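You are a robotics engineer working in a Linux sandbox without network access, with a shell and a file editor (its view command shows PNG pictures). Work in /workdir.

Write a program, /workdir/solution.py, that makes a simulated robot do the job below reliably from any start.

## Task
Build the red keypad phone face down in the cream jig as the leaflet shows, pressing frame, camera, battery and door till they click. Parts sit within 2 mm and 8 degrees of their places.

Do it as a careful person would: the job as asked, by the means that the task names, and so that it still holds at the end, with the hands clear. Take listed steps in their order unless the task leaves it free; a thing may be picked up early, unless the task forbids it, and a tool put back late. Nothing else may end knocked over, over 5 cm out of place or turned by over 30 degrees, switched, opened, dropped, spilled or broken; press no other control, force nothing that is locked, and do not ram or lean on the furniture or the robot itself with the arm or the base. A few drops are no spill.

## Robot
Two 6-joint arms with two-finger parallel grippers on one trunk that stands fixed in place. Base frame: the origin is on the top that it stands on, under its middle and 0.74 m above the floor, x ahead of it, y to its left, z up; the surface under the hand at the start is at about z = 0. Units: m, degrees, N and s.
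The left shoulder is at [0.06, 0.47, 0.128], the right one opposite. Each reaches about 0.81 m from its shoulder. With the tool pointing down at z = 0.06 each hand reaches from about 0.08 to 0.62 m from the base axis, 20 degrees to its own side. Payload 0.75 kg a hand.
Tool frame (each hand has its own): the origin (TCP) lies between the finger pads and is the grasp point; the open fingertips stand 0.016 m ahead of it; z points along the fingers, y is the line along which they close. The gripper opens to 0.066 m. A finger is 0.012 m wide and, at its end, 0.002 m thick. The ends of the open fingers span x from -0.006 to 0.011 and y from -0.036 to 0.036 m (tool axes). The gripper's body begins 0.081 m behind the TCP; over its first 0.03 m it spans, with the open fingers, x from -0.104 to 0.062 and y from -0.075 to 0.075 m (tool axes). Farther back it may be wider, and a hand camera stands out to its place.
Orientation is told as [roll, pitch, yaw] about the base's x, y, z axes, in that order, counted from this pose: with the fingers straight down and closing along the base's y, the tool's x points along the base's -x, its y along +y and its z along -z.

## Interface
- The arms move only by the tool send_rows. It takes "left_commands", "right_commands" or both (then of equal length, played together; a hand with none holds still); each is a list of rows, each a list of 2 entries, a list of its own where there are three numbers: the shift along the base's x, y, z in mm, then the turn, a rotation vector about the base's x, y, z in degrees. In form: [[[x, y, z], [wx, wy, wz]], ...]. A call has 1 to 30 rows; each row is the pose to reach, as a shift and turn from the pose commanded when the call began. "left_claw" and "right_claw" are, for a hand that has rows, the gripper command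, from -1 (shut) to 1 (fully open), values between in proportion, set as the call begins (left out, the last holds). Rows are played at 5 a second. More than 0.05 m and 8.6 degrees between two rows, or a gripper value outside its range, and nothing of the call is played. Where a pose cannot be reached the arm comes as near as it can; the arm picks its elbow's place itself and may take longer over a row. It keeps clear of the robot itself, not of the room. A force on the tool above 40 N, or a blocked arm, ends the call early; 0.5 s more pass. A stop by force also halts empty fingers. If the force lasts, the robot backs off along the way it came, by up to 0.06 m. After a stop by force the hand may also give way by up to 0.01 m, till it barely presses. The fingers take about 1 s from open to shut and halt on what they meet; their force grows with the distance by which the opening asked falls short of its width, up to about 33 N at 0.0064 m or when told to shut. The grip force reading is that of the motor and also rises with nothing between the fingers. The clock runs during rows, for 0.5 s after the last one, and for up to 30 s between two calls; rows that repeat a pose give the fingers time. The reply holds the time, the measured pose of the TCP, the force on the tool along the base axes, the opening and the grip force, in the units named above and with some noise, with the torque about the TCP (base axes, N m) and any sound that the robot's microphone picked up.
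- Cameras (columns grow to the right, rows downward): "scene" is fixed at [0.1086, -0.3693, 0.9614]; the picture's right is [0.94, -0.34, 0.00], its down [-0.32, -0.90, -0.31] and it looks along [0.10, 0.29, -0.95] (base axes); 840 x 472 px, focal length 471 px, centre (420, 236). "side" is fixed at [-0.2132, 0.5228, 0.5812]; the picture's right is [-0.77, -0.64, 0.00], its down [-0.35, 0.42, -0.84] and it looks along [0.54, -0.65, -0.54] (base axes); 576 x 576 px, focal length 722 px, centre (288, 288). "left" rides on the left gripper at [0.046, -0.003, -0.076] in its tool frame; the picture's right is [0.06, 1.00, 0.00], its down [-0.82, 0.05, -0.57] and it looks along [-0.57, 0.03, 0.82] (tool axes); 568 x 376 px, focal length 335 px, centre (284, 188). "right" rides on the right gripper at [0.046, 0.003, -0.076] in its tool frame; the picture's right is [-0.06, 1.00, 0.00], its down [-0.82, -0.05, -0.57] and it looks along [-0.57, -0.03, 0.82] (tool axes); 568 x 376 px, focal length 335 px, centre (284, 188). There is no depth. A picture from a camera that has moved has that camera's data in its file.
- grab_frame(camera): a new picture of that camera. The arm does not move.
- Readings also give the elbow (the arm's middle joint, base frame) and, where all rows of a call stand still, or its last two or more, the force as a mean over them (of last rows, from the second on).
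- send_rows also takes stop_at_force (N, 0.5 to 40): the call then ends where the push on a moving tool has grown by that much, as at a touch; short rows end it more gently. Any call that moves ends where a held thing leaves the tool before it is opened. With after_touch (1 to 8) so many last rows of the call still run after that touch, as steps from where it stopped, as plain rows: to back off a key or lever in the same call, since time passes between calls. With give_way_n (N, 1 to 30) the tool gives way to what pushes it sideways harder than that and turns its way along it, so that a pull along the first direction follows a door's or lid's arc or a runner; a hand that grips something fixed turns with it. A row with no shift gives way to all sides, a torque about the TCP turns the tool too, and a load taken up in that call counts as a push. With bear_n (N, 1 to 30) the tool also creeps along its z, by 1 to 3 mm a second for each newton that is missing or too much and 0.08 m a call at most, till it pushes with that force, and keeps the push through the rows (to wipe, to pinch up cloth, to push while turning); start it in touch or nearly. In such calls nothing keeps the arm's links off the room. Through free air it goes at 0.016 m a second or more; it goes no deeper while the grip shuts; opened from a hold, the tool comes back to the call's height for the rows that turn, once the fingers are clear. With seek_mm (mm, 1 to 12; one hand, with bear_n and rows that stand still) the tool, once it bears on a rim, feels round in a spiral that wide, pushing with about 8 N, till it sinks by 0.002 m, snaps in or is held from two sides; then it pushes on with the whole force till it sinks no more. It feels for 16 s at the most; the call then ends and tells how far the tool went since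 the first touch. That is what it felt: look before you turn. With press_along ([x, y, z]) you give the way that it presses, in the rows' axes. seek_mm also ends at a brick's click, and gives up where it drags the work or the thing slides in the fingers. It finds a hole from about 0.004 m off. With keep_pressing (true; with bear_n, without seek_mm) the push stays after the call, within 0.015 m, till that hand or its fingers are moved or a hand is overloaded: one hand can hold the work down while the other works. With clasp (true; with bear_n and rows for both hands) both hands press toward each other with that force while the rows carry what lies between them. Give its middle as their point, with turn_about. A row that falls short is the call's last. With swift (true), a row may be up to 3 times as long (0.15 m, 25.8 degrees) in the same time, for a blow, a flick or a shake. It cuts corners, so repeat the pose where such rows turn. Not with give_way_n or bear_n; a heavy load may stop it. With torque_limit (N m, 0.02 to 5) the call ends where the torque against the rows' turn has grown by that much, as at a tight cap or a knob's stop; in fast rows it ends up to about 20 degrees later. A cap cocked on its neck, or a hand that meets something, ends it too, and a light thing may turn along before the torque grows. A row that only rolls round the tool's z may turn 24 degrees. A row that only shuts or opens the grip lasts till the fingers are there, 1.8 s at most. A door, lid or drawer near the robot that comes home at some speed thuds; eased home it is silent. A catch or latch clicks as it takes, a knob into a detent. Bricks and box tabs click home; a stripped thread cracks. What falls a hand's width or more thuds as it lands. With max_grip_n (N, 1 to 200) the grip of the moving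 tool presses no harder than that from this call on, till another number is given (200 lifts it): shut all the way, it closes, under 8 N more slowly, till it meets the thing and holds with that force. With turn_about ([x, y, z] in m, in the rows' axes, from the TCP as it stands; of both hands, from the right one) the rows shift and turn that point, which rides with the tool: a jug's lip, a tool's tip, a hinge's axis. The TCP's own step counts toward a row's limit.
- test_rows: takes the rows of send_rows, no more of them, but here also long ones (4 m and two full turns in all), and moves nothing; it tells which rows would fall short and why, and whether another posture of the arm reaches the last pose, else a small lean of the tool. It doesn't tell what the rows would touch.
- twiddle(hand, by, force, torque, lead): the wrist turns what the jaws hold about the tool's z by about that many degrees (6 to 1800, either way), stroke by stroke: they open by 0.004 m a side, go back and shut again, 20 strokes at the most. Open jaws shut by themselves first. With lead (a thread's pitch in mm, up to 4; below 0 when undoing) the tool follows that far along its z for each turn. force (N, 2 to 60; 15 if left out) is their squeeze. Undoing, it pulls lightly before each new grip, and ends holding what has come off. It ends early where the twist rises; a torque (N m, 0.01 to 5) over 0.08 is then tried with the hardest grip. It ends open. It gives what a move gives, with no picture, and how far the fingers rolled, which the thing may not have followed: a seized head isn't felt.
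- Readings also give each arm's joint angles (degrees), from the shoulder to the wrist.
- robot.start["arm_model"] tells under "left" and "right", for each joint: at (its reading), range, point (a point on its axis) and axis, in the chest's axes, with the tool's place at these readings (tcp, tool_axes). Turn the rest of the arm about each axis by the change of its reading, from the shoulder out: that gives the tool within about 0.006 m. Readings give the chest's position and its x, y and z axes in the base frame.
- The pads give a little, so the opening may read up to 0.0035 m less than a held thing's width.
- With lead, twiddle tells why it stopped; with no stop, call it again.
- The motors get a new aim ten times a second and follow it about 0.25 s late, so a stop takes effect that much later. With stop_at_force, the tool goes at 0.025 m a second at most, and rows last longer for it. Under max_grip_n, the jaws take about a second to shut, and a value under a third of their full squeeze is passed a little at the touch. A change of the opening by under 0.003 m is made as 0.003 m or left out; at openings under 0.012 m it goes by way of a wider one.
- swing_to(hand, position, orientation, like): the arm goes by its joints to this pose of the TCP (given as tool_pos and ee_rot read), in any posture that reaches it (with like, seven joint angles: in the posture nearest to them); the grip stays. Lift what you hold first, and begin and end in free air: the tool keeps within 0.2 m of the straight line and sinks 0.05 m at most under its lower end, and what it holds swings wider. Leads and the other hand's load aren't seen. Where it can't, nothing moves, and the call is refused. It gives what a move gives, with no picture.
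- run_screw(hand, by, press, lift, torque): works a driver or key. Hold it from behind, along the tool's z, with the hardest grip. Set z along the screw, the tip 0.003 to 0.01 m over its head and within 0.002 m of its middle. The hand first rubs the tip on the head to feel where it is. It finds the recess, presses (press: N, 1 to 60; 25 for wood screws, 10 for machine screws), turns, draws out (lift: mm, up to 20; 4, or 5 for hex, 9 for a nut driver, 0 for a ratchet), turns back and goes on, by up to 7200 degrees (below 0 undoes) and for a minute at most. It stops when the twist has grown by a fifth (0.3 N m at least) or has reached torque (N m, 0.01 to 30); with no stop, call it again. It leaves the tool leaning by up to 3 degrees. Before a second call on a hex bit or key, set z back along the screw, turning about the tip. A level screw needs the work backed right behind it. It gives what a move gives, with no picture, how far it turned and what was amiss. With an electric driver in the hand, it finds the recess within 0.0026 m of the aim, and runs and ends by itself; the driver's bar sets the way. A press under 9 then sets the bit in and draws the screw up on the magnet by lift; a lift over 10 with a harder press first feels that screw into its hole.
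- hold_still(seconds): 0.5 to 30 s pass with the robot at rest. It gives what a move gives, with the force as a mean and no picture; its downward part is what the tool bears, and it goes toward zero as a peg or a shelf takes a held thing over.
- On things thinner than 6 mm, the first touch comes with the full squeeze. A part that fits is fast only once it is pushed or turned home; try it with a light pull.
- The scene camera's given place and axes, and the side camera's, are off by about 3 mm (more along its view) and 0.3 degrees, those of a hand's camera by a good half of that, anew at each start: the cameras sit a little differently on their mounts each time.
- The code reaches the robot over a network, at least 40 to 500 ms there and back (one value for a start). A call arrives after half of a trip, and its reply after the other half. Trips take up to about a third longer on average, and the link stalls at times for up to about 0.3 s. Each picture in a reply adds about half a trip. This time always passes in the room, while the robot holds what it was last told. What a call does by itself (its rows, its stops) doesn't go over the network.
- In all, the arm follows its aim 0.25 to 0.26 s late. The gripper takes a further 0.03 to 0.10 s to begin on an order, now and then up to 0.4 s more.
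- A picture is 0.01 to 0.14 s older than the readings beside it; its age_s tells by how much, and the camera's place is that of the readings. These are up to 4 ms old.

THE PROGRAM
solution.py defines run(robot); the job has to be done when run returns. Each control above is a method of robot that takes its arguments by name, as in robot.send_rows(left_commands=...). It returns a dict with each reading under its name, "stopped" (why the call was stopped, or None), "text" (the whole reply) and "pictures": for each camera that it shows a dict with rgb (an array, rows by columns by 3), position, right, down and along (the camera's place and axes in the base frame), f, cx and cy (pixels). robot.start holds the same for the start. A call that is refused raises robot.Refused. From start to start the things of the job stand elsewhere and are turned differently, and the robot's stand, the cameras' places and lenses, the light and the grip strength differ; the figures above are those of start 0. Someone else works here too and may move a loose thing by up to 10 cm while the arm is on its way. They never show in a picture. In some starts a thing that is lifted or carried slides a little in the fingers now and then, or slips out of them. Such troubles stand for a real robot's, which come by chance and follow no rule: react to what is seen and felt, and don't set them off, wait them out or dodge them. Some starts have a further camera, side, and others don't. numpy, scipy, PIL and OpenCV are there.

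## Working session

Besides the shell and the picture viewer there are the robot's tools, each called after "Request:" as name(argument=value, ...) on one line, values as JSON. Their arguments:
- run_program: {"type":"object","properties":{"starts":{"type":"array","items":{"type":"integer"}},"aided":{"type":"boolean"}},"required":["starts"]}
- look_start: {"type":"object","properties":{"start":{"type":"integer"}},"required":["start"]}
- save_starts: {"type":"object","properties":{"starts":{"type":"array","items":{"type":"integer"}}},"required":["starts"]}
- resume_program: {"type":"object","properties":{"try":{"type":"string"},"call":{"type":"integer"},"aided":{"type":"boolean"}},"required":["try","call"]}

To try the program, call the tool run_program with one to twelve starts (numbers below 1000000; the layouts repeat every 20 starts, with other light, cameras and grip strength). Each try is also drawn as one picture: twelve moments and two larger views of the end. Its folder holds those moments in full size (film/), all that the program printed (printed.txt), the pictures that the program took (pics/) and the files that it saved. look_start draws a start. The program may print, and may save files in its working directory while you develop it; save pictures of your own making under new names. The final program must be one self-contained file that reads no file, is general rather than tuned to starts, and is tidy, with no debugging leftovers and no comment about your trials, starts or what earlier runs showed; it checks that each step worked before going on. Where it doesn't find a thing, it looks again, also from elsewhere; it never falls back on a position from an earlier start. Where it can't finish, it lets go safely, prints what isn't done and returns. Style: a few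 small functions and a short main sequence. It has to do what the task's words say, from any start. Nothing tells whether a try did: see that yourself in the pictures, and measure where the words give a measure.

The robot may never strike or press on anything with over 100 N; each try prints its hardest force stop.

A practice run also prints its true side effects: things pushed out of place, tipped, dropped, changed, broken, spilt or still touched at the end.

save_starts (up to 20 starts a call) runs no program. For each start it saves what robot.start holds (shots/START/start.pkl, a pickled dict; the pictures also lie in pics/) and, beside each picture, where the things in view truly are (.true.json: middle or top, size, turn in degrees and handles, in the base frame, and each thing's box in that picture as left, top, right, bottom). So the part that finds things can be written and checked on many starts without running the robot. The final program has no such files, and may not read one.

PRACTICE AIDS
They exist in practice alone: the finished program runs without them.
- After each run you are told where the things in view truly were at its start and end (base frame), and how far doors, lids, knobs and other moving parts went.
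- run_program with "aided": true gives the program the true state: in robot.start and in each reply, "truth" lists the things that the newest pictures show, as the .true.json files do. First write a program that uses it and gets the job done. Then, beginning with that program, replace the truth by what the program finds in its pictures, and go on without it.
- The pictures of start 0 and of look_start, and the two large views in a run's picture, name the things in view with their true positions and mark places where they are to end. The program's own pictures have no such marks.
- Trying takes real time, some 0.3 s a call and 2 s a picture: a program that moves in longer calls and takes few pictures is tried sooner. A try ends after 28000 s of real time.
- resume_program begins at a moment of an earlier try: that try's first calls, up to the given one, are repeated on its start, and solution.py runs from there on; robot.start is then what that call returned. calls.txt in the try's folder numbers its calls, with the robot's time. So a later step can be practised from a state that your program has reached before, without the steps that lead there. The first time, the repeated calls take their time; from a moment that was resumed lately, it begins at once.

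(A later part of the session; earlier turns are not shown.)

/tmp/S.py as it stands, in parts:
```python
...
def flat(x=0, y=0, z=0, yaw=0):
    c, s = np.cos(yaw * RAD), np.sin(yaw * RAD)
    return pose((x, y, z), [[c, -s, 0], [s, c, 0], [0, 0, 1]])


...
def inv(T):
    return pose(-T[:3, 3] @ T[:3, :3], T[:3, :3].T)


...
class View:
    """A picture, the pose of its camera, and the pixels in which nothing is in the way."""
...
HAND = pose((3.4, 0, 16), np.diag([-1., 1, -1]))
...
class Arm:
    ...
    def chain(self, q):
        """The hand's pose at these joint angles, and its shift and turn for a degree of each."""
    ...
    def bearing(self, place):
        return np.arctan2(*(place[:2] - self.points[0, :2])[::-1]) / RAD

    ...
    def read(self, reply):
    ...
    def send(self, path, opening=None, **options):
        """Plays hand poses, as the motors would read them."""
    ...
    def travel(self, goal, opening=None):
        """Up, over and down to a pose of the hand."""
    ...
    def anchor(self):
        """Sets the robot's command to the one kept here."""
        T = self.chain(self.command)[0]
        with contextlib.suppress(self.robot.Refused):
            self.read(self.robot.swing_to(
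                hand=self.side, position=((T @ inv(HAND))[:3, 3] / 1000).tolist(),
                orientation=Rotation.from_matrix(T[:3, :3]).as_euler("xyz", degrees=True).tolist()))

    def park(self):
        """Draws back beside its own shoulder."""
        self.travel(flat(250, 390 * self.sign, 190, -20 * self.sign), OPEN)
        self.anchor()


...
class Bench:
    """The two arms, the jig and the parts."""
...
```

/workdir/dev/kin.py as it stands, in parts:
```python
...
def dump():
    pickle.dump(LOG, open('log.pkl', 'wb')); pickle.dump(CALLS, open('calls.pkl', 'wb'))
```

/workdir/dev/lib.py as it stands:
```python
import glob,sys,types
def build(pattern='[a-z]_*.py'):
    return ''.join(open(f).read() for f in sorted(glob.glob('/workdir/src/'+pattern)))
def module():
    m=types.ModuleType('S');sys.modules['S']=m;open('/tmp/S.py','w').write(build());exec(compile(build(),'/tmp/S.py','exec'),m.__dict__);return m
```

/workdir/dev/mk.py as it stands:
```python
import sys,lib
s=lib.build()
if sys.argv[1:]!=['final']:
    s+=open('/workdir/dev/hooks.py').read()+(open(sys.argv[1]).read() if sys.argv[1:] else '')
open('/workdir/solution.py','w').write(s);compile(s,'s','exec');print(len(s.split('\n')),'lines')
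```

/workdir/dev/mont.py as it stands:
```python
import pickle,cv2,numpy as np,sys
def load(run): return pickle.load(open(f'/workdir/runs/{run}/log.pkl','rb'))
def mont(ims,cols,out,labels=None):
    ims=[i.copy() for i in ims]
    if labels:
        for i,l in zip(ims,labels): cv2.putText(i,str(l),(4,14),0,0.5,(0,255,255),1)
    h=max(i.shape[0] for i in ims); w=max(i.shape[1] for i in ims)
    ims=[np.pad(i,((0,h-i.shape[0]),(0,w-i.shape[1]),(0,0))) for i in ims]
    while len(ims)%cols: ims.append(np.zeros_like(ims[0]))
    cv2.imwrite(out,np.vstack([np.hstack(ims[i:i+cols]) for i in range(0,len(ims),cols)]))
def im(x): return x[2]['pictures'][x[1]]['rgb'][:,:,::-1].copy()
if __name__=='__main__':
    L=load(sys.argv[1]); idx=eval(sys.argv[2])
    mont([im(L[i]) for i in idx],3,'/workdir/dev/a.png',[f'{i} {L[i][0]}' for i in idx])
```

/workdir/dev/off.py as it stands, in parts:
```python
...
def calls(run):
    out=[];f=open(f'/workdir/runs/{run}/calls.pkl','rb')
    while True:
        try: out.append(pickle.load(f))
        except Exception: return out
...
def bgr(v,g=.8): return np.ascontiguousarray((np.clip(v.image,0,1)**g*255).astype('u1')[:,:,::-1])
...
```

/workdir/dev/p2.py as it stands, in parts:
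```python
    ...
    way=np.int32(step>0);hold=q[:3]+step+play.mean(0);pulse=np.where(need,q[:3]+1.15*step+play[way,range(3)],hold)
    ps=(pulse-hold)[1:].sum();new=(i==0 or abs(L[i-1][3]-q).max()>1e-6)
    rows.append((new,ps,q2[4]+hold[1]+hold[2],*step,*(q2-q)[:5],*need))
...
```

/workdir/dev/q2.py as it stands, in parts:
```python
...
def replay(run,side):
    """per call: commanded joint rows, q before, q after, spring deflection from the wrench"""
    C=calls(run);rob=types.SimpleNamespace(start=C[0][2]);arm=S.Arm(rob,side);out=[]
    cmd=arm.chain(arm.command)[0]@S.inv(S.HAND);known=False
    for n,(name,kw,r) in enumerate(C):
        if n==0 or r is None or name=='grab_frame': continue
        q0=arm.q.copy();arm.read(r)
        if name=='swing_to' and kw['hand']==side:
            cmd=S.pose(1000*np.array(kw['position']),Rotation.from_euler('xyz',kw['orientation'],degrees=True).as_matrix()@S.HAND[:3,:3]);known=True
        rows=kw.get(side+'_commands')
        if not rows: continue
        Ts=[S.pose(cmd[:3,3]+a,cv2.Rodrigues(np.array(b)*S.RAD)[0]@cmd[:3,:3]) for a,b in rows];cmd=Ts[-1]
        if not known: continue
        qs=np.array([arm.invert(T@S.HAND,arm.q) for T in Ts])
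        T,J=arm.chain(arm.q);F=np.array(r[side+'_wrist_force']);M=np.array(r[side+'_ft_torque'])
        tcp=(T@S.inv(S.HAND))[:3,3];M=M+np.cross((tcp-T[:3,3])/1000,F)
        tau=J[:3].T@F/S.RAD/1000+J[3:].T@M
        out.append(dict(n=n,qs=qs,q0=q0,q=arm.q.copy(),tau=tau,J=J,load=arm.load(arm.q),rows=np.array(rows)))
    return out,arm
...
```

```bash
cd /workdir; cat dev/o5.py; cut -c1-260 runs/013_start0/printed.txt | head -20; cat dev/x4.py; cut -c1-420 runs/015_start0/printed.txt | head -8; cut -c1-420 runs/016_start0/printed.txt | head -8
```

```text
from off import *
import sys
run=sys.argv[1];C=calls(run);side=sys.argv[2];a0,a1=int(sys.argv[3]),int(sys.argv[4])
arm=S.Arm(types.SimpleNamespace(start=C[0][2]),side)
cmd=None;prev=None
for n,(name,kw,r) in enumerate(C):
    if r is None or name=='grab_frame': continue
    if name=='swing_to' and kw['hand']==side:
        cmd=S.pose(np.array(kw['position'])*1000,Rotation.from_euler('xyz',kw['orientation'],degrees=True).as_matrix()@S.HAND[:3,:3])
    elif name=='send_rows' and side+'_commands' in kw and cmd is not None:
        p,w=kw[side+'_commands'][-1];cmd=S.pose(cmd[:3,3]+p,Rotation.from_rotvec(w,degrees=True).as_matrix()@cmd[:3,:3])
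    elif name!='hold_still': continue
    arm.read(r);qc=arm.invert(cmd@S.HAND,arm.q);raw=np.array(r[side+'_joint angles'])[S.JOINTS]
    f=lambda v:' '.join('%5.2f'%x if abs(x)<9.9 else '%5.0f'%x for x in v)
    if a0<=n<=a1 and prev is not None and (name!='hold_still' or C[min(n+1,len(C)-1)][0]!='hold_still'):
        print(n,name[:4],'dc',f(qc-prev[0]),'|draw',f(raw-prev[1]),'|lead',f(qc-raw),'|ik-raw',f(arm.q-raw))
    if name!='hold_still' or C[min(n+1,len(C)-1)][0]!='hold_still': prev=qc,raw
centre -0.36 -0.83  0.53  0.11  0.08  0.11 |  0.00  0.00  0.00  0.20  0.10 -0.10 |  0.01 -1.20 -0.58 -0.15 -0.01  0.13 | -0.42 -0.43  0.39
tiny  0.01  0.00  0.00  0.00  0.00  0.00 |  0.00  0.00  0.00  0.00  0.00  0.00 |  0.02 -1.20 -0.58 -0.15 -0.01  0.13 |  0.00  0.00  0.00
tiny -0.01 -0.00 -0.00 -0.00 -0.00 -0.00 |  0.00  0.00  0.00  0.00  0.00  0.00 |  0.01 -1.20 -0.58 -0.15 -0.01  0.13 |  0.00  0.00  0.00
tiny  0.01  0.00  0.00  0.00  0.00  0.00 |  0.00  0.00  0.00  0.00  0.00  0.00 |  0.02 -1.20 -0.58 -0.15 -0.01  0.13 | -0.00  0.00  0.10
tiny -0.01 -0.00 -0.00 -0.00 -0.00 -0.00 |  0.00  0.00  0.00  0.00  0.00  0.00 |  0.01 -1.21 -0.58 -0.15 -0.01  0.13 |  0.00  0.00  0.00
tiny  0.01  0.00  0.00  0.00  0.00  0.00 |  0.00  0.00  0.00  0.00  0.00  0.00 |  0.02 -1.21 -0.58 -0.15 -0.01  0.13 |  0.00  0.00  0.00
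tiny -0.01 -0.00 -0.00 -0.00 -0.00 -0.00 |  0.00  0.00  0.00  0.00  0.00  0.00 |  0.01 -1.21 -0.58 -0.15 -0.01  0.13 | -0.20  0.10  0.00
w.1   0.10  0.00  0.00  0.00  0.00  0.00 |  0.00  0.00  0.00  0.00  0.00  0.00 |  0.11 -1.21 -0.58 -0.15 -0.01  0.13 |  0.00  0.00  0.00
w.1  -0.10 -0.00 -0.00 -0.00 -0.00 -0.00 |  0.00  0.00  0.00  0.00  0.00  0.00 |  0.01 -1.21 -0.58 -0.15 -0.01  0.13 |  0.10  0.00 -0.00
w.1   0.10  0.00  0.00  0.00  0.00  0.00 |  0.00  0.00 -0.10  0.00  0.00  0.00 |  0.11 -1.21 -0.47 -0.15 -0.02  0.13 | -0.00 -0.03  0.09
w.1  -0.10 -0.00 -0.00 -0.00 -0.00 -0.00 |  0.00  0.00  0.10  0.00 -0.10  0.00 |  0.01 -1.21 -0.57 -0.15  0.08  0.13 |  0.00 -0.10 -0.00
w.1   0.10  0.00  0.00  0.00  0.00  0.00 |  0.00  0.00  0.00  0.00  0.00  0.00 |  0.11 -1.21 -0.57 -0.15  0.08  0.13 |  0.00  0.00  0.00
w.1  -0.10 -0.00 -0.00 -0.00 -0.00 -0.00 |  0.00  0.00 -0.10  0.00  0.10  0.00 |  0.01 -1.21 -0.47 -0.15 -0.02  0.13 | -0.00  0.00  0.10
w.1r  0.10  0.00  0.00  0.00  0.00  0.00 |  0.00  0.00  0.00  0.00  0.00  0.00 |  0.11 -1.21 -0.47 -0.15 -0.02  0.13 |  0.00  0.00  0.00
w.1r -0.10 -0.00 -0.00 -0.00 -0.00 -0.00 |  0.00  0.00  0.10  0.00 -0.10  0.00 |  0.01 -1.21 -0.57 -0.15  0.08  0.13 |  0.10 -0.23 -0.01
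w.1r  0.10  0.00  0.00  0.00  0.00  0.00 |  0.00  0.00  0.00  0.00  0.00  0.00 |  0.11 -1.21 -0.57 -0.15  0.08  0.13 | -0.10  0.10 -0.00
w.1r -0.10 -0.00 -0.00 -0.00 -0.00 -0.00 |  0.00  0.00  0.00  0.00  0.10  0.00 |  0.01 -1.21 -0.57 -0.15 -0.02  0.13 |  0.00  0.33  0.01
s.06  0.00  0.06  0.00  0.00  0.00  0.00 |  0.00  0.00  0.00  0.00  0.00  0.00 |  0.01 -1.15 -0.57 -0.15 -0.02  0.13 | -0.00 -0.10  0.10
s.06  0.00  0.06  0.00  0.00  0.00  0.00 |  0.00  0.00  0.00  0.00 -0.10  0.00 |  0.01 -1.09 -0.57 -0.15  0.08  0.13 |  0.10 -0.23 -0.01
s.06  0.00  0.06  0.00  0.00  0.00  0.00 |  0.00  0.00  0.00  0.00  0.20  0.00 |  0.01 -1.03 -0.57 -0.15 -0.12  0.13 | -0.33  0.76  0.11
def main(robot):
    b = Bench(robot); a = b.arms[1]; b.arms[0].park(); a.park()
    a.travel(flat(400, -470, 120, 0))
    def show(tag, out):
        P = np.array([r['right_tool_pos'] for r in out]) * 1000; Q = np.array([r['right_joint angles'] for r in out])[:, JOINTS]
        print(tag, 'dt %.2f' % ((out[-1]['t'] - out[0]['t']) / (len(out) - 1)))
        for k in range(3):
            if np.ptp(P[:, k]) > .35: print('  ' + 'xyz'[k], ' '.join('%d' % round(10 * v) for v in np.diff(P[:, k])))
        for j in range(6):
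            if np.ptp(Q[:, j]) > .15: print('  j%d' % j, ' '.join('%d' % round(10 * v) for v in np.diff(Q[:, j])))
    def go(q):
        T = a.chain(q)[0]
        return robot.swing_to(hand='right', position=((T @ inv(HAND))[:3, 3] / 1000).tolist(),
            orientation=Rotation.from_matrix(T[:3, :3]).as_euler("xyz", degrees=True).tolist(), like=np.insert(q, 2, 0).tolist())
    q = a.command.copy(); E = np.eye(6)
    for j, d in ((4, .05), (0, .05), (3, .05), (2, .07), (4, -.05)):
        out = []
        for k in range(24):
            q = q + E[j] * d; out.append(go(q))
        show('like j%d' % j, out)
    print(out[-1]['text'], q)
Ay+ dt 0.95
  x -1 2 3 -7 10 0 1 0 -6 10 0 -4 -8 1 -3 6 -2 5 1 0 0 2 0
  y 0 0 0 0 2 0 1 1 0 6 1 1 1 1 1 6 3 4 5 2 3 2 3
  z 1 0 -5 1 -1 1 0 0 0 1 0 0 0 1 1 -1 1 0 1 2 0 0 0
  j4 0 0 0 3 -3 0 0 0 2 -3 1 1 2 0 1 -1 1 -2 0 0 0 0 0
  j5 -1 -1 1 -1 2 0 3 -2 2 -1 1 -1 1 0 0 3 0 -2 3 -1 1 0 1
Ax+ dt 0.95
  x 1 2 0 2 2 15 -1 14 3 2 2 1 1 -7 16 1 1 13 1 -2 2 6 14
like j4 dt 0.75
  x 2 1 1 1 0 1 0 2 0 1 0 -1 -13 0 1 0 0 1 -1 0 0 -1 -18
  y 0 0 -1 1 -2 0 0 0 0 0 0 0 2 0 0 0 0 0 0 0 0 -1 -4
  z 1 1 0 1 3 0 1 0 0 0 -1 0 -1 0 0 1 0 0 0 -1 0 0 0
  j2 -1 0 0 0 0 -1 0 0 0 0 0 0 0 0 0 0 0 0 0 0 0 0 0
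  j4 0 0 0 0 0 0 0 -1 0 0 0 0 4 0 0 0 0 0 0 0 0 0 6
like j0 dt 0.75
  x 1 0 1 0 1 1 0 0 0 0 1 0 0 1 1 0 1 1 0 0 -1 0 -1
```

```bash
cd /workdir/dev; cat > q3.py <<'E'
from off import *
import sys
run=sys.argv[1];C=calls(run);ims=[];ns=[int(a) for a in sys.argv[2].split(',')];box=[int(a) for a in sys.argv[3].split(',')] if len(sys.argv)>3 else (184,130,384,330)
base=int(sys.argv[4]) if len(sys.argv)>4 else 0
for n in ns:
    p=list(C[n-base][2]['pictures'].values())[0];v=S.View(p);a=bgr(v,.6)[box[1]:box[3],box[0]:box[2]];k=min(3,1500/min(len(ns),3)/a.shape[1]);ims.append(cv2.resize(a,None,fx=k,fy=k,interpolation=cv2.INTER_CUBIC))
mont(ims,min(3,len(ims)),'a.png',[str(n) for n in ns])
E
python q3.py 028_start1 443,456,461,183,187,199
```

```text
(no output)
```

View /workdir/dev/a.png

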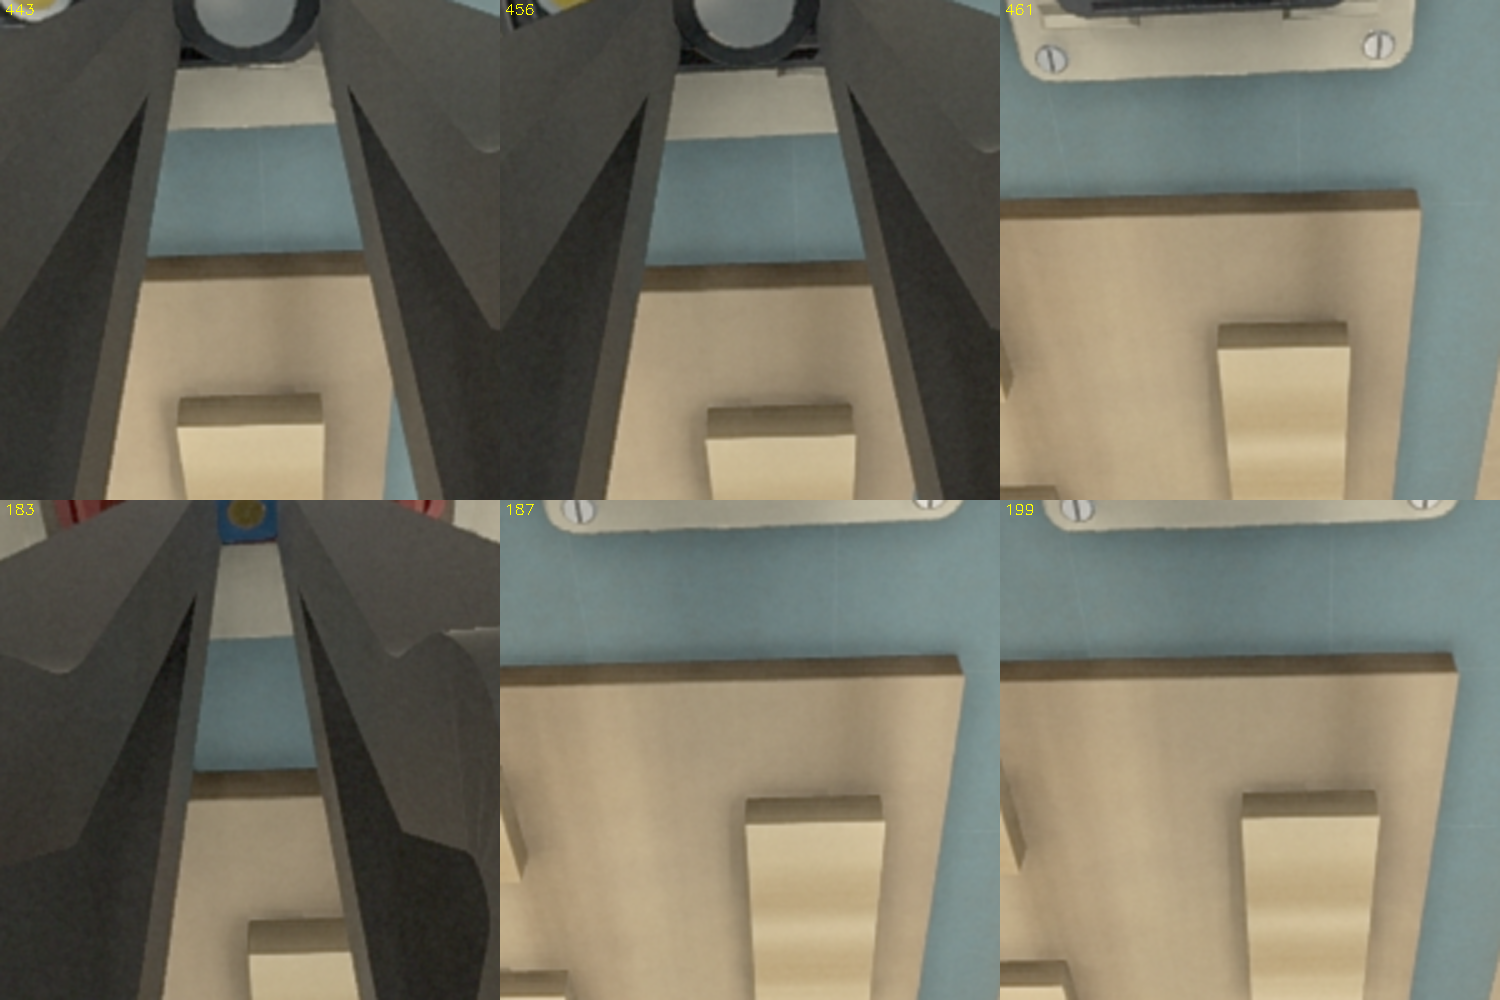

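```bash
cd /workdir/dev; python q3.py 028_start1 443,456,461,183,187,199 200,40,370,170
```

```text
(no output)
```

View /workdir/dev/a.png

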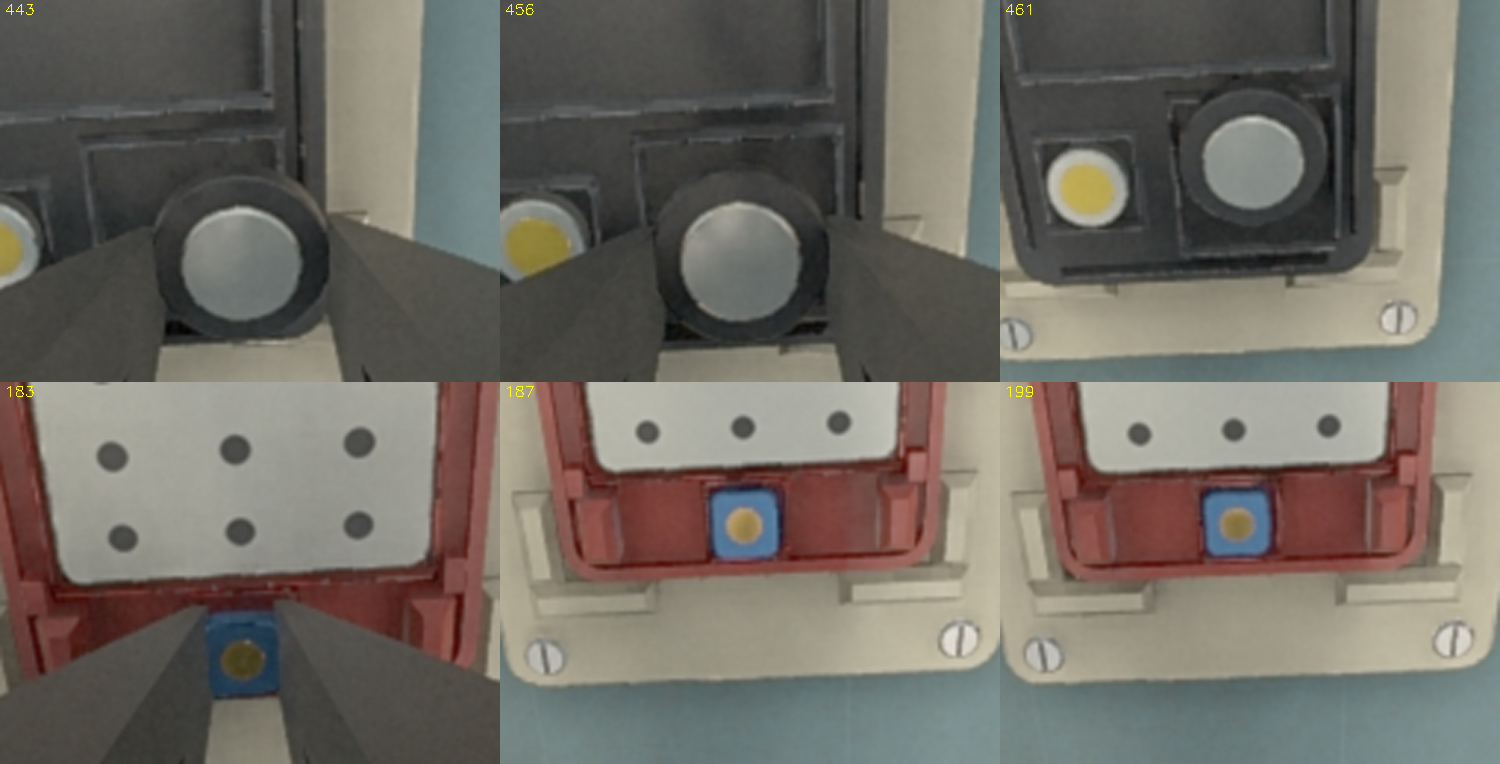

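```bash
cd /workdir/dev; cat > q4.py <<'E'
from q2 import *
run,side=sys.argv[1:3];R,arm=replay(run,side);C=calls(run)
for d in R:
    if int(sys.argv[3])<=d['n']<int(sys.argv[4]):
        r=C[d['n']][2];F=np.array(r[side+'_wrist_force']);M=np.array(r[side+'_ft_torque']);T,J=arm.chain(d['q']);b=arm.bearing(T[:3,3]);Rz=S.flat(yaw=b)[:3,:3]
        print(d['n'],'F',Rz.T@F,'M',Rz.T@M,'cmd-q',(d['qs'][-1]-d['q']),'dq',d['q']-d['q0'])
print(r['text'])
E
python q4.py 028_start4 left 58 76
```

```text
58 F [-7.36  0.51 -2.4 ] M [-0.04 -0.07  0.01] cmd-q [ 0.15 -1.47 -0.86 -0.12 -0.2   0.18] dq [ 0.    0.39 -0.    0.01 -0.32  0.14]
59 F [15.36  1.09  0.5 ] M [-0.01  0.07 -0.01] cmd-q [ 0.14 -1.51 -1.35 -0.1   0.53  0.19] dq [ 0.01  0.02  0.55 -0.02 -0.76 -0.01]
60 F [-12.15  -0.46  -1.5 ] M [-0.02  0.03  0.  ] cmd-q [ 0.06 -0.83 -1.35 -0.13  0.06  0.11] dq [ 0.12 -0.63 -0.04  0.02  0.46  0.12]
61 F [ 1.13 -0.4  -0.6 ] M [-0.01 -0.07  0.01] cmd-q [ 0.07 -0.96 -1.42 -0.1   0.46  0.12] dq [-0.02  0.04  0.31 -0.02 -0.56 -0.02]
62 F [-9.42  0.06 -1.9 ] M [-0.01 -0.02  0.03] cmd-q [ 0.06 -0.97 -1.35 -0.13  0.02  0.1 ] dq [ 0.01  0.11  0.39  0.03 -0.1  -0.  ]
63 F [-0.13 -0.38 -1.  ] M [-0.06 -0.05  0.  ] cmd-q [ 0.05 -1.46 -0.77 -0.11 -0.02  0.1 ] dq [ 0.02  0.54 -0.67 -0.03  0.07  0.01]
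64 F [-1.43 -0.45 -1.1 ] M [-0.04 -0.05  0.02] cmd-q [ 0.07 -1.64 -0.53 -0.15 -0.14  0.11] dq [-0.02  0.14 -0.25  0.04  0.17 -0.01]
65 F [-6.13  0.06 -0.8 ] M [-0.04  0.03 -0.01] cmd-q [ 0.06 -1.25 -0.53 -0.11 -0.53  0.09] dq [ 0.01 -0.31 -0.25 -0.04  0.55  0.02]
66 F [-5.71  0.65 -1.8 ] M [ 0.   -0.08  0.03] cmd-q [ 0.07 -1.86  0.3  -0.12 -0.54  0.09] dq [-0.01  0.59 -0.69  0.01 -0.1  -0.01]
67 F [4.21 0.2  0.1 ] M [-0.01  0.03  0.05] cmd-q [ 0.07 -1.86  0.26 -0.13 -0.43  0.1 ] dq [-0.01 -0.01 -0.02  0.01 -0.04 -0.  ]
68 F [-10.41  -0.33  -1.4 ] M [-0.01  0.08  0.02] cmd-q [ 0.07 -1.53 -0.37 -0.12 -0.53  0.1 ] dq [ 0.   -0.36  0.61 -0.01  0.16  0.  ]
69 F [11.11  0.19  1.1 ] M [-0.02  0.04 -0.02] cmd-q [ 0.07 -1.61 -0.24 -0.1  -0.1   0.1 ] dq [ 0.    0.01  0.22 -0.02 -0.71 -0.01]
70 F [-5.33 -0.65 -1.5 ] M [-0.07  0.05  0.03] cmd-q [ 0.08 -1.51 -0.56 -0.13 -0.32  0.11] dq [-0.01  0.01 -0.09  0.03  0.52 -0.  ]
71 F [-6.56 -0.53  0.  ] M [-0.02  0.03 -0.01] cmd-q [ 0.09 -1.37 -0.67 -0.13 -0.36  0.11] dq [-0.01 -0.09  0.   -0.    0.09 -0.  ]
72 F [11.2   0.15  0.  ] M [-0.01  0.   -0.04] cmd-q [ 0.07 -1.44 -0.71 -0.09  0.12  0.1 ] dq [ 0.02  0.    0.27 -0.05 -0.63  0.  ]
73 F [-11.91   0.52  -0.9 ] M [0.   0.07 0.02] cmd-q [ 0.05 -1.25 -0.38 -0.13 -0.51  0.09] dq [ 0.02 -0.13 -0.54  0.04  0.77  0.02]
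74 F [-10.53  -0.08  -1.6 ] M [-0.05 -0.08 -0.02] cmd-q [ 0.04 -1.77  0.61 -0.13 -1.02  0.17] dq [ 0.01  0.43 -0.74  0.    0.34 -0.09]
75 F [ 1.17  0.01 -0.9 ] M [-0.03 -0.08 -0.04] cmd-q [ 0.02 -1.81 -0.11 -0.16 -0.38  0.16] dq [-0.01  0.01  0.7   0.03 -0.6  -0.02]
t: 150.7
left_tool_pos: [0.2593, -0.0868, 0.0345]
left_ee_rot: [1.1, 3.5, 92.7]
left_wrist_force: [0.4, -1.1, -0.9]
left_ft_torque: [-0.09, 0.0, -0.04]
left_gripper_width: 0.0473
left_grasp_force: 11.2
left_joint angles: [69.6, 55.6, 0.0, 37.1, 2.1, 84.2, 162.0]
left_elbow: [0.158, 0.206, 0.2481]
right_tool_pos: [0.2512, -0.3912, 0.2048]
right_ee_rot: [0.5, 0.1, 22.3]
right_wrist_force: [0.9, 0.6, 0.0]
right_ft_torque: [0.01, -0.02, 0.0]
right_gripper_width: 0.0661
right_grasp_force: 0.0
right_joint angles: [21.9, -28.8, 0.0, 121.7, 0.5, 87.3, -0.5]
right_elbow: [-0.0259, -0.5048, 0.4199]
left joints allow a turn about the tool's z of: [330.0, -10.0]
chest position: [0.0, 0.0001, 0.1279]
chest axes: [[1.0, 0.0, 0.0], [0.0, 1.0, 0.0], [0.0, 0.0, 1.0]]
```

```bash
cd /workdir/dev; cat > q5.py <<'E'
from q2 import *
import os
D=[]
for run in ['022_start0','028_start1','028_start2','028_start4']:
  C=calls(run)
  for side in('left','right'):
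    R,arm=replay(run,side)
    for i,d in enumerate(R):
        r=C[d['n']][2];F=np.array(r[side+'_wrist_force']);M=np.array(r[side+'_ft_torque']);T,J=arm.chain(d['q']);Rz=S.flat(yaw=arm.bearing(T[:3,3]))[:3,:3]
        d['F']=Rz.T@F;d['M']=Rz.T@M;d['run']=run;d['side']=side;d['Rz']=Rz;d['prev']=R[i-1] if i else None;D.append(d)
pickle.dump(D,open('D.pkl','wb'))
P=[d for d in D if len(d['qs'])==4 and np.allclose(d['rows'][0],d['rows'][1]) and np.allclose(d['rows'][2],d['rows'][3])]
print(len(D),len(P))
for lo,hi in((25,42),(42,56),(56,80),(80,150)):
    Q=[d for d in P if lo<d['q'][2]<hi]
    if len(Q)<12: continue
    y=np.array([(d['qs'][-1]-d['q'])[4] for d in Q]);My=np.array([d['M'][1] for d in Q])
    print(lo,hi,len(Q),'wrist cmd-q mean %.2f sd %.2f'%(y.mean(),y.std()),'corr My %.2f'%np.corrcoef(y,My)[0,1])
    feats={'pulse-hold':lambda d:(d['qs'][0]-d['qs'][-1])[[1,2]],'prevhold-hold':lambda d:(d['prev']['qs'][-1]-d['qs'][-1])[[1,2]],'prev':lambda d:[(d['prev']['qs'][-1]-d['prev']['q'])[4]],'q0-hold':lambda d:(d['q0']-d['qs'][-1])[[1,2]]}
    for k in list(feats)+['all']:
        X=np.array([np.r_[1,np.concatenate([f(d) for kk,f in feats.items() if k in(kk,'all')])] for d in Q]);c=np.linalg.lstsq(X,y,rcond=None)[0]
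        print('   ',k,c,'res %.2f'%(y-X@c).std())
E
python q5.py
```

```text
788 293
25 42 27 wrist cmd-q mean -0.14 sd 0.42 corr My 0.09
    pulse-hold [-0.14  0.08 -0.01] res 0.41
    prevhold-hold [-0.15 -0.67 -0.26] res 0.41
    prev [-0.06  0.48] res 0.37
    q0-hold [ 0.21 -0.34  0.25] res 0.35
    all [-0.76  0.23  0.26  2.6   0.55  0.34  0.29  0.51] res 0.31
42 56 60 wrist cmd-q mean -0.02 sd 0.33 corr My -0.19
    pulse-hold [-0.03  0.07  0.12] res 0.32
    prevhold-hold [-0.05  0.11  0.05] res 0.32
    prev [-0.06  0.1 ] res 0.31
    q0-hold [ 0.05 -0.06 -0.04] res 0.32
    all [ 0.74  0.09 -0.01  0.36  0.27  0.41 -0.43 -0.29] res 0.29
56 80 113 wrist cmd-q mean -0.02 sd 0.20 corr My -0.18
    pulse-hold [-0.03  0.12  0.08] res 0.19
    prevhold-hold [-0.03 -0.66 -0.07] res 0.20
    prev [-0.01  0.37] res 0.19
    q0-hold [ 0.35 -0.42  0.24] res 0.17
    all [-0.84  0.21  0.26  0.03 -0.32  0.06  0.37  0.71] res 0.15
80 150 93 wrist cmd-q mean 0.01 sd 0.27 corr My -0.36
    pulse-hold [-0.04  0.18  0.22] res 0.25
    prevhold-hold [ 0.01  0.15 -0.11] res 0.27
    prev [-0.    0.77] res 0.17
    q0-hold [ 0.01 -0.31  0.6 ] res 0.20
    all [-0.07  0.13  0.13  0.42 -0.14  0.6  -0.07  0.21] res 0.15
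```

```bash
cd /workdir; cut -c1-300 runs/016_start0/printed.txt | head -36; cut -c1-200 runs/015_start0/printed.txt | sed -n 7,50p
```

```text
like j4 dt 0.75
  x 2 1 1 1 0 1 0 2 0 1 0 -1 -13 0 1 0 0 1 -1 0 0 -1 -18
  y 0 0 -1 1 -2 0 0 0 0 0 0 0 2 0 0 0 0 0 0 0 0 -1 -4
  z 1 1 0 1 3 0 1 0 0 0 -1 0 -1 0 0 1 0 0 0 -1 0 0 0
  j2 -1 0 0 0 0 -1 0 0 0 0 0 0 0 0 0 0 0 0 0 0 0 0 0
  j4 0 0 0 0 0 0 0 -1 0 0 0 0 4 0 0 0 0 0 0 0 0 0 6
like j0 dt 0.75
  x 1 0 1 0 1 1 0 0 0 0 1 0 0 1 1 0 1 1 0 0 -1 0 -1
  y 1 0 0 0 0 1 0 5 0 5 -1 0 5 0 7 3 1 3 1 4 3 2 7
  z 0 0 0 0 1 0 0 1 0 0 1 0 0 0 1 0 0 -1 0 0 2 0 -3
  j0 0 0 0 0 0 0 0 1 0 1 0 0 1 0 0 1 0 1 0 1 0 0 1
  j2 0 0 0 -1 0 0 0 0 0 0 0 0 0 0 0 0 0 0 0 -1 0 0 0
  j5 0 0 0 0 0 1 0 1 0 0 0 0 0 0 0 0 0 0 0 0 0 0 0
like j3 dt 0.75
  x 0 0 0 0 2 0 3 1 0 0 1 0 -1 0 -1 0 0 -7 0 0 0 0 0
  y 1 3 0 1 6 0 9 3 0 0 1 0 1 0 2 0 3 21 0 0 0 1 0
  j0 1 0 0 0 1 0 0 0 0 1 0 0 0 0 0 0 0 0 0 0 0 0 0
  j3 0 0 0 0 0 0 3 1 0 0 0 0 0 0 0 0 0 6 1 0 0 0 0
  j4 0 0 0 0 0 0 -1 -1 0 0 0 0 0 0 0 0 0 2 0 0 0 0 0
like j2 dt 0.75
  x 0 2 0 -1 -3 -5 0 -2 -8 -1 -7 -1 -4 -1 -9 -1 0 -9 3 -3 -1 -7 -1
  y 0 0 1 0 1 4 -2 1 1 0 3 1 1 0 -4 0 0 -1 0 -1 4 1 0
  z 0 0 -1 -1 -11 0 -1 -2 -9 -1 -5 0 -6 0 -2 0 -1 -8 -1 -4 -1 -10 -1
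  j2 0 0 0 0 3 0 0 0 2 0 1 0 2 0 0 0 0 2 0 1 1 1 0
  j3 0 0 0 0 0 1 0 0 0 0 1 0 0 0 -1 0 0 0 0 0 1 0 0
  j4 0 -1 0 0 -3 2 0 0 -1 0 1 0 -1 0 3 0 0 -1 -1 -1 0 0 0
like j4 dt 0.75
  x -1 -1 -1 -1 0 0 0 -1 0 4 0 0 0 0 19 0 -1 -1 0 0 -1 0 0
  z -1 -1 0 2 0 -1 0 0 0 -1 0 0 -1 0 -2 0 -1 -1 0 -1 0 0 -1
  j2 0 1 0 0 0 0 0 0 0 0 0 0 0 0 0 0 1 0 0 0 0 0 0
  j4 0 0 0 0 0 0 0 0 0 -1 0 0 0 0 -6 0 0 0 0 0 0 0 0
t: 98.7
left_tool_pos: [0.2524, 0.3902, 0.2059]
left_ee_rot: [0.3, -0.3, -19.8]
left_wrist_force: [1.3, -0.1, -0.8]
left_ft_torque: [0.03, -0.01, 0.03]
Ax+ dt 0.95
  x 1 2 0 2 2 15 -1 14 3 2 2 1 1 -7 16 1 1 13 1 -2 2 6 14
  y 0 2 1 0 1 2 -1 1 0 0 2 0 1 3 -2 0 0 0 0 0 1 -2 2
  z 0 1 0 -5 6 -8 4 2 0 0 1 0 0 -4 2 -3 0 -1 0 4 -6 -7 4
  j4 0 0 0 0 2 0 1 -3 -1 -1 0 0 0 5 -1 0 2 -4 0 1 0 2 -1
  j5 0 2 -2 0 -1 3 0 -1 2 -4 -1 3 0 -4 5 -4 1 0 1 1 -1 1 0
Awy+ dt 0.95
  x -1 2 -3 0 0 3 2 -1 0 1 1 0 -6 2 -3 3 -2 1 -5 1 -3 1 2
  y 0 0 1 -1 0 0 0 1 0 1 0 0 2 0 0 0 0 0 2 1 0 0 0
  z 3 -4 1 -2 0 2 1 2 0 1 0 0 -6 -1 0 1 2 -1 6 -1 1 1 0
  j4 2 0 1 0 1 0 -1 0 0 0 0 0 5 0 1 -1 2 0 2 0 2 0 0
  j5 -2 4 0 -4 3 1 -1 1 -1 -3 3 0 -3 1 -1 3 -2 -1 2 -4 1 0 0
By+ dt 1.16
  x 1 4 12 0 1 0 -1 0 0 2 1 -1 0 -3 -2 -4 10 1 0 -1 0 -1 1
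  y 0 -2 -1 2 0 7 0 2 3 1 2 4 1 3 7 4 6 0 1 7 1 0 1
  j4 0 1 -4 0 0 0 0 0 0 0 0 0 0 1 1 1 -3 0 0 0 0 0 0
  j5 1 -1 -1 3 0 -1 0 4 -4 1 1 2 -3 3 -1 1 3 -2 1 3 -1 0 1
Bx+ dt 1.15
  x 0 1 1 1 -3 4 13 0 16 2 0 10 -2 7 0 3 8 -1 14 -2 -5 2 11
  y 1 2 1 0 1 0 1 1 -2 0 0 0 1 2 0 1 -1 0 1 0 0 1 -2
  z 0 0 1 -1 -1 3 0 -6 4 0 2 -9 4 5 0 1 -4 -3 -2 1 2 -1 1
  j3 0 0 0 0 0 0 0 0 -1 0 0 0 0 0 0 0 -1 1 -1 0 0 0 0
  j4 0 0 0 0 1 3 -1 0 1 -1 3 -2 2 0 1 1 -2 1 -4 1 2 1 2
  j5 0 3 -2 1 0 1 -1 1 -1 1 -1 1 -2 1 -1 0 -2 3 0 1 1 -2 -3
Bwy+ dt 1.15
  x -1 0 1 0 -3 0 0 -6 -4 0 6 2 0 0 1 -5 -2 -3 -1 5 -4 9 0
  y 1 0 0 1 0 0 1 0 0 0 0 0 0 1 0 0 0 1 1 -1 0 7 0
  z 1 0 0 0 0 1 0 -2 1 0 0 1 0 0 0 1 0 0 0 0 5 -1 0
  j3 0 0 0 0 0 0 0 1 0 0 -1 0 0 0 0 0 0 0 0 0 0 2 0
  j4 0 0 0 0 1 0 1 3 1 2 -1 0 0 0 0 2 1 1 2 -1 4 -3 0
  j5 0 -3 -1 -1 -1 5 -2 0 -2 2 1 -2 2 0 0 0 -1 -1 1 1 -2 -3 1
swing y dt 0.75
  x -1 -1 -6 0 -1 0 -1 0 0 -1 1 -1 0 -1 0 -1 0 0 -1 0 0 0 -1
  y 0 0 -1 0 1 0 1 0 1 0 15 3 0 1 0 5 1 0 1 11 1 0 7
  z -2 0 -5 0 0 0 -1 0 0 0 1 0 0 0 0 -1 0 1 0 0 0 0 0
  j5 0 0 1 0 0 0 1 0 0 1 2 0 0 0 0 2 0 0 0 2 0 0 1
swing wy dt 0.75
  x 0 0 -1 0 0 0 0 0 0 0 -7 -1 0 -9 1 1 0 1 0 1 -3 1 4
  y 0 1 0 1 0 0 1 0 1 0 1 0 1 0 0 1 0 0 1 0 0 1 1
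  z 0 1 0 0 0 0 0 1 0 0 2 1 0 0 1 1 0 1 0 1 1 0 2
  j4 0 0 0 0 0 0 0 0 0 0 1 1 0 2 0 0 0 0 0 0 1 0 0
calls 198 sim 196.8 real 194 cpu 1
```

```bash
cd /workdir/dev; cat > x6.py <<'E'
def main(robot):
    b = Bench(robot); a = b.arms[0]; b.arms[1].park(); a.park()
    a.travel(flat(260, -40, 70, -90)); a.anchor(); q0 = a.command.copy(); print(q0)
    rng = np.random.default_rng(1); out = {}
    def swing(q, like):
        T = a.chain(q)[0]; kw = dict(like=np.insert(q, 2, 0).tolist()) if like else {}
        a.read(robot.swing_to(hand='left', position=((T @ inv(HAND))[:3, 3] / 1000).tolist(),
            orientation=Rotation.from_matrix(T[:3, :3]).as_euler("xyz", degrees=True).tolist(), **kw)); a.command = q
    modes = {'like': lambda q: swing(q, True), 'swing': lambda q: swing(q, False), 'rows': lambda q: a.send([a.chain(q)[0]]),
             'swift': lambda q: a.send([a.chain(q)[0]], swift=True), 'slow': lambda q: a.send([a.chain(q)[0]], stop_at_force=35)}
    for name, go in modes.items():
        rec = []; t0 = a.reply['t']
        for k in range(36):
            d = rng.uniform(-1, 1, 6) * (.8, 1.8, 1.4, .6, .8, .9); d[4] -= d[1] + d[2]
            before = a.q.copy(); go(q0 + d)
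            rec.append(np.r_[q0 + d, before, a.q, a.reply['left_wrist_force'], a.reply['left_ft_torque']])
        out[name] = R = np.array(rec); lead, dq = R[:, :6] - R[:, 12:18], R[:, 12:18] - R[:, 6:12]
        print(name, 'dt %.2f' % ((a.reply['t'] - t0) / 36))
        for j in range(6):
            print('   j%d' % j, *('%s %.2f sd %.2f n%d' % (s, lead[m, j].mean(), lead[m, j].std(), m.sum()) for s, m in (('down', dq[:, j] < -.15), ('up', dq[:, j] > .15)) if m.any()))
    pickle.dump(out, open('modes.pkl', 'wb'))
E
python mk.py x6.py
```

```text
1010 lines
```

Request:
run_program(starts=[0], aided=true)

```text
start 0: the program ran to its end; ended at 165 s after 186 calls; force stops 0; side effects: none; picture: runs/029_start0/film.png
truly, at the start (base frame, m): front housing middle [0.211, 0.177, 0.02], turned -85.0 degrees; rubber keymat middle [0.286, 0.221, 0.018], turned -85.0 degrees; display module middle [0.292, 0.145, 0.018], turned -85.0 degrees; earpiece middle [0.202, -0.135, 0.018], turned -71.0 degrees; microphone middle [0.218, -0.182, 0.018], turned -71.0 degrees; keypad circuit board middle [0.368, 0.191, 0.017], turned -85.0 degrees; loudspeaker middle [0.272, -0.111, 0.018], turned -71.0 degrees; vibration motor middle [0.29, -0.163, 0.018], turned -71.0 degrees; sim card middle [0.306, -0.211, 0.016], turned -71.0 degrees; middle frame middle [0.235, -0.363, 0.005], turned 177.0 degrees; camera module middle [0.234, -0.23, 0.019], turned -71.0 degrees; keypad battery middle [0.362, -0.133, 0.019], turned -71.0 degrees; battery door middle [0.39, 0.03, 0.004], turned 2.0 degrees; housing parts rest middle [0.291, 0.184, 0.008], turned -85.0 degrees; small parts rest middle [0.296, -0.156, 0.008], turned -71.0 degrees; keypad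 phone leaflet middle [0.609, -0.037, 0.133], turned -88.0 degrees
truly, at the end (base frame, m): front housing middle [0.211, 0.177, 0.02], turned -85.0 degrees; rubber keymat middle [0.286, 0.221, 0.018], turned -85.0 degrees; display module middle [0.292, 0.145, 0.018], turned -85.0 degrees; earpiece middle [0.202, -0.135, 0.018], turned -71.0 degrees; microphone middle [0.218, -0.182, 0.018], turned -71.0 degrees; keypad circuit board middle [0.368, 0.191, 0.017], turned -85.0 degrees; loudspeaker middle [0.272, -0.111, 0.018], turned -71.0 degrees; vibration motor middle [0.29, -0.163, 0.018], turned -71.0 degrees; sim card middle [0.306, -0.211, 0.016], turned -71.0 degrees; middle frame middle [0.235, -0.363, 0.005], turned 177.0 degrees; camera module middle [0.234, -0.23, 0.019], turned -71.0 degrees; keypad battery middle [0.362, -0.133, 0.019], turned -71.0 degrees; battery door middle [0.39, 0.03, 0.004], turned 2.0 degrees; small parts rest middle [0.296, -0.156, 0.008], turned -71.0 degrees; housing parts rest middle [0.291, 0.184, 0.008], turned -85.0 degrees; keypad phone leaflet middle [0.609, -0.037, 0.133], turned -88.0 degrees
[ 69.07  43.61  47.92   0.09  86.78 -21.57]
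like dt 0.79
   j0 down -0.29 sd 0.06 n10 up 0.32 sd 0.08 n10
   j1 down -2.16 sd 0.16 n10 up -0.69 sd 0.28 n12
   j2 down -0.84 sd 0.31 n12 up -0.30 sd 0.09 n11
   j3 down -0.11 sd 0.18 n7 up 0.16 sd 0.10 n9
   j4 down -0.21 sd 0.23 n19 up 0.20 sd 0.25 n15
   j5 down -0.16 sd 0.13 n7 up 0.35 sd 0.11 n7
swing dt 0.78
   j0 down -0.22 sd 0.06 n8 up 0.29 sd 0.05 n9
   j1 down -2.03 sd 0.31 n10 up -0.59 sd 0.16 n8
   j2 down -0.87 sd 0.29 n11 up -0.34 sd 0.19 n10
   j3 down -0.14 sd 0.11 n8 up 0.18 sd 0.17 n10
   j4 down -0.04 sd 0.31 n18 up 0.07 sd 0.32 n17
   j5 down -0.29 sd 0.12 n11 up 0.21 sd 0.14 n12
rows dt 0.77
   j0 down -0.30 sd 0.07 n9 up 0.31 sd 0.07 n9
   j1 down -2.21 sd 0.21 n7 up -0.65 sd 0.28 n8
   j2 down -0.69 sd 0.35 n13 up -0.19 sd 0.39 n13
   j3 down -0.10 sd 0.15 n11 up 0.12 sd 0.09 n12
   j4 down -0.11 sd 0.25 n17 up 0.05 sd 0.25 n16
   j5 down -0.29 sd 0.15 n11 up 0.20 sd 0.11 n9
swift dt 0.77
   j0 down -0.28 sd 0.05 n8 up 0.22 sd 0.09 n7
   j1 down -2.25 sd 0.36 n10 up -0.63 sd 0.26 n12
   j2 down -0.88 sd 0.48 n14 up -0.11 sd 0.32 n13
   j3 down -0.14 sd 0.07 n8 up 0.15 sd 0.15 n10
   j4 down -0.18 sd 0.28 n17 up -0.01 sd 0.26 n18
   j5 down -0.35 sd 0.12 n10 up 0.28 sd 0.14 n10
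slow dt 1.17
   j0 down -0.27 sd 0.08 n7 up 0.29 sd 0.07 n6
   j1 down -1.98 sd 0.27 n7 up -0.63 sd 0.31 n12
   j2 down -1.04 sd 0.52 n13 up -0.40 sd 0.38 n11
   j3 down -0.09 sd 0.10 n8 up 0.13 sd 0.11 n8
   j4 down -0.10 sd 0.38 n21 up 0.06 sd 0.30 n15
   j5 down -0.10 sd 0.19 n12 up 0.24 sd 0.15 n11
calls 186 sim 165.4 real 153 cpu 1
```

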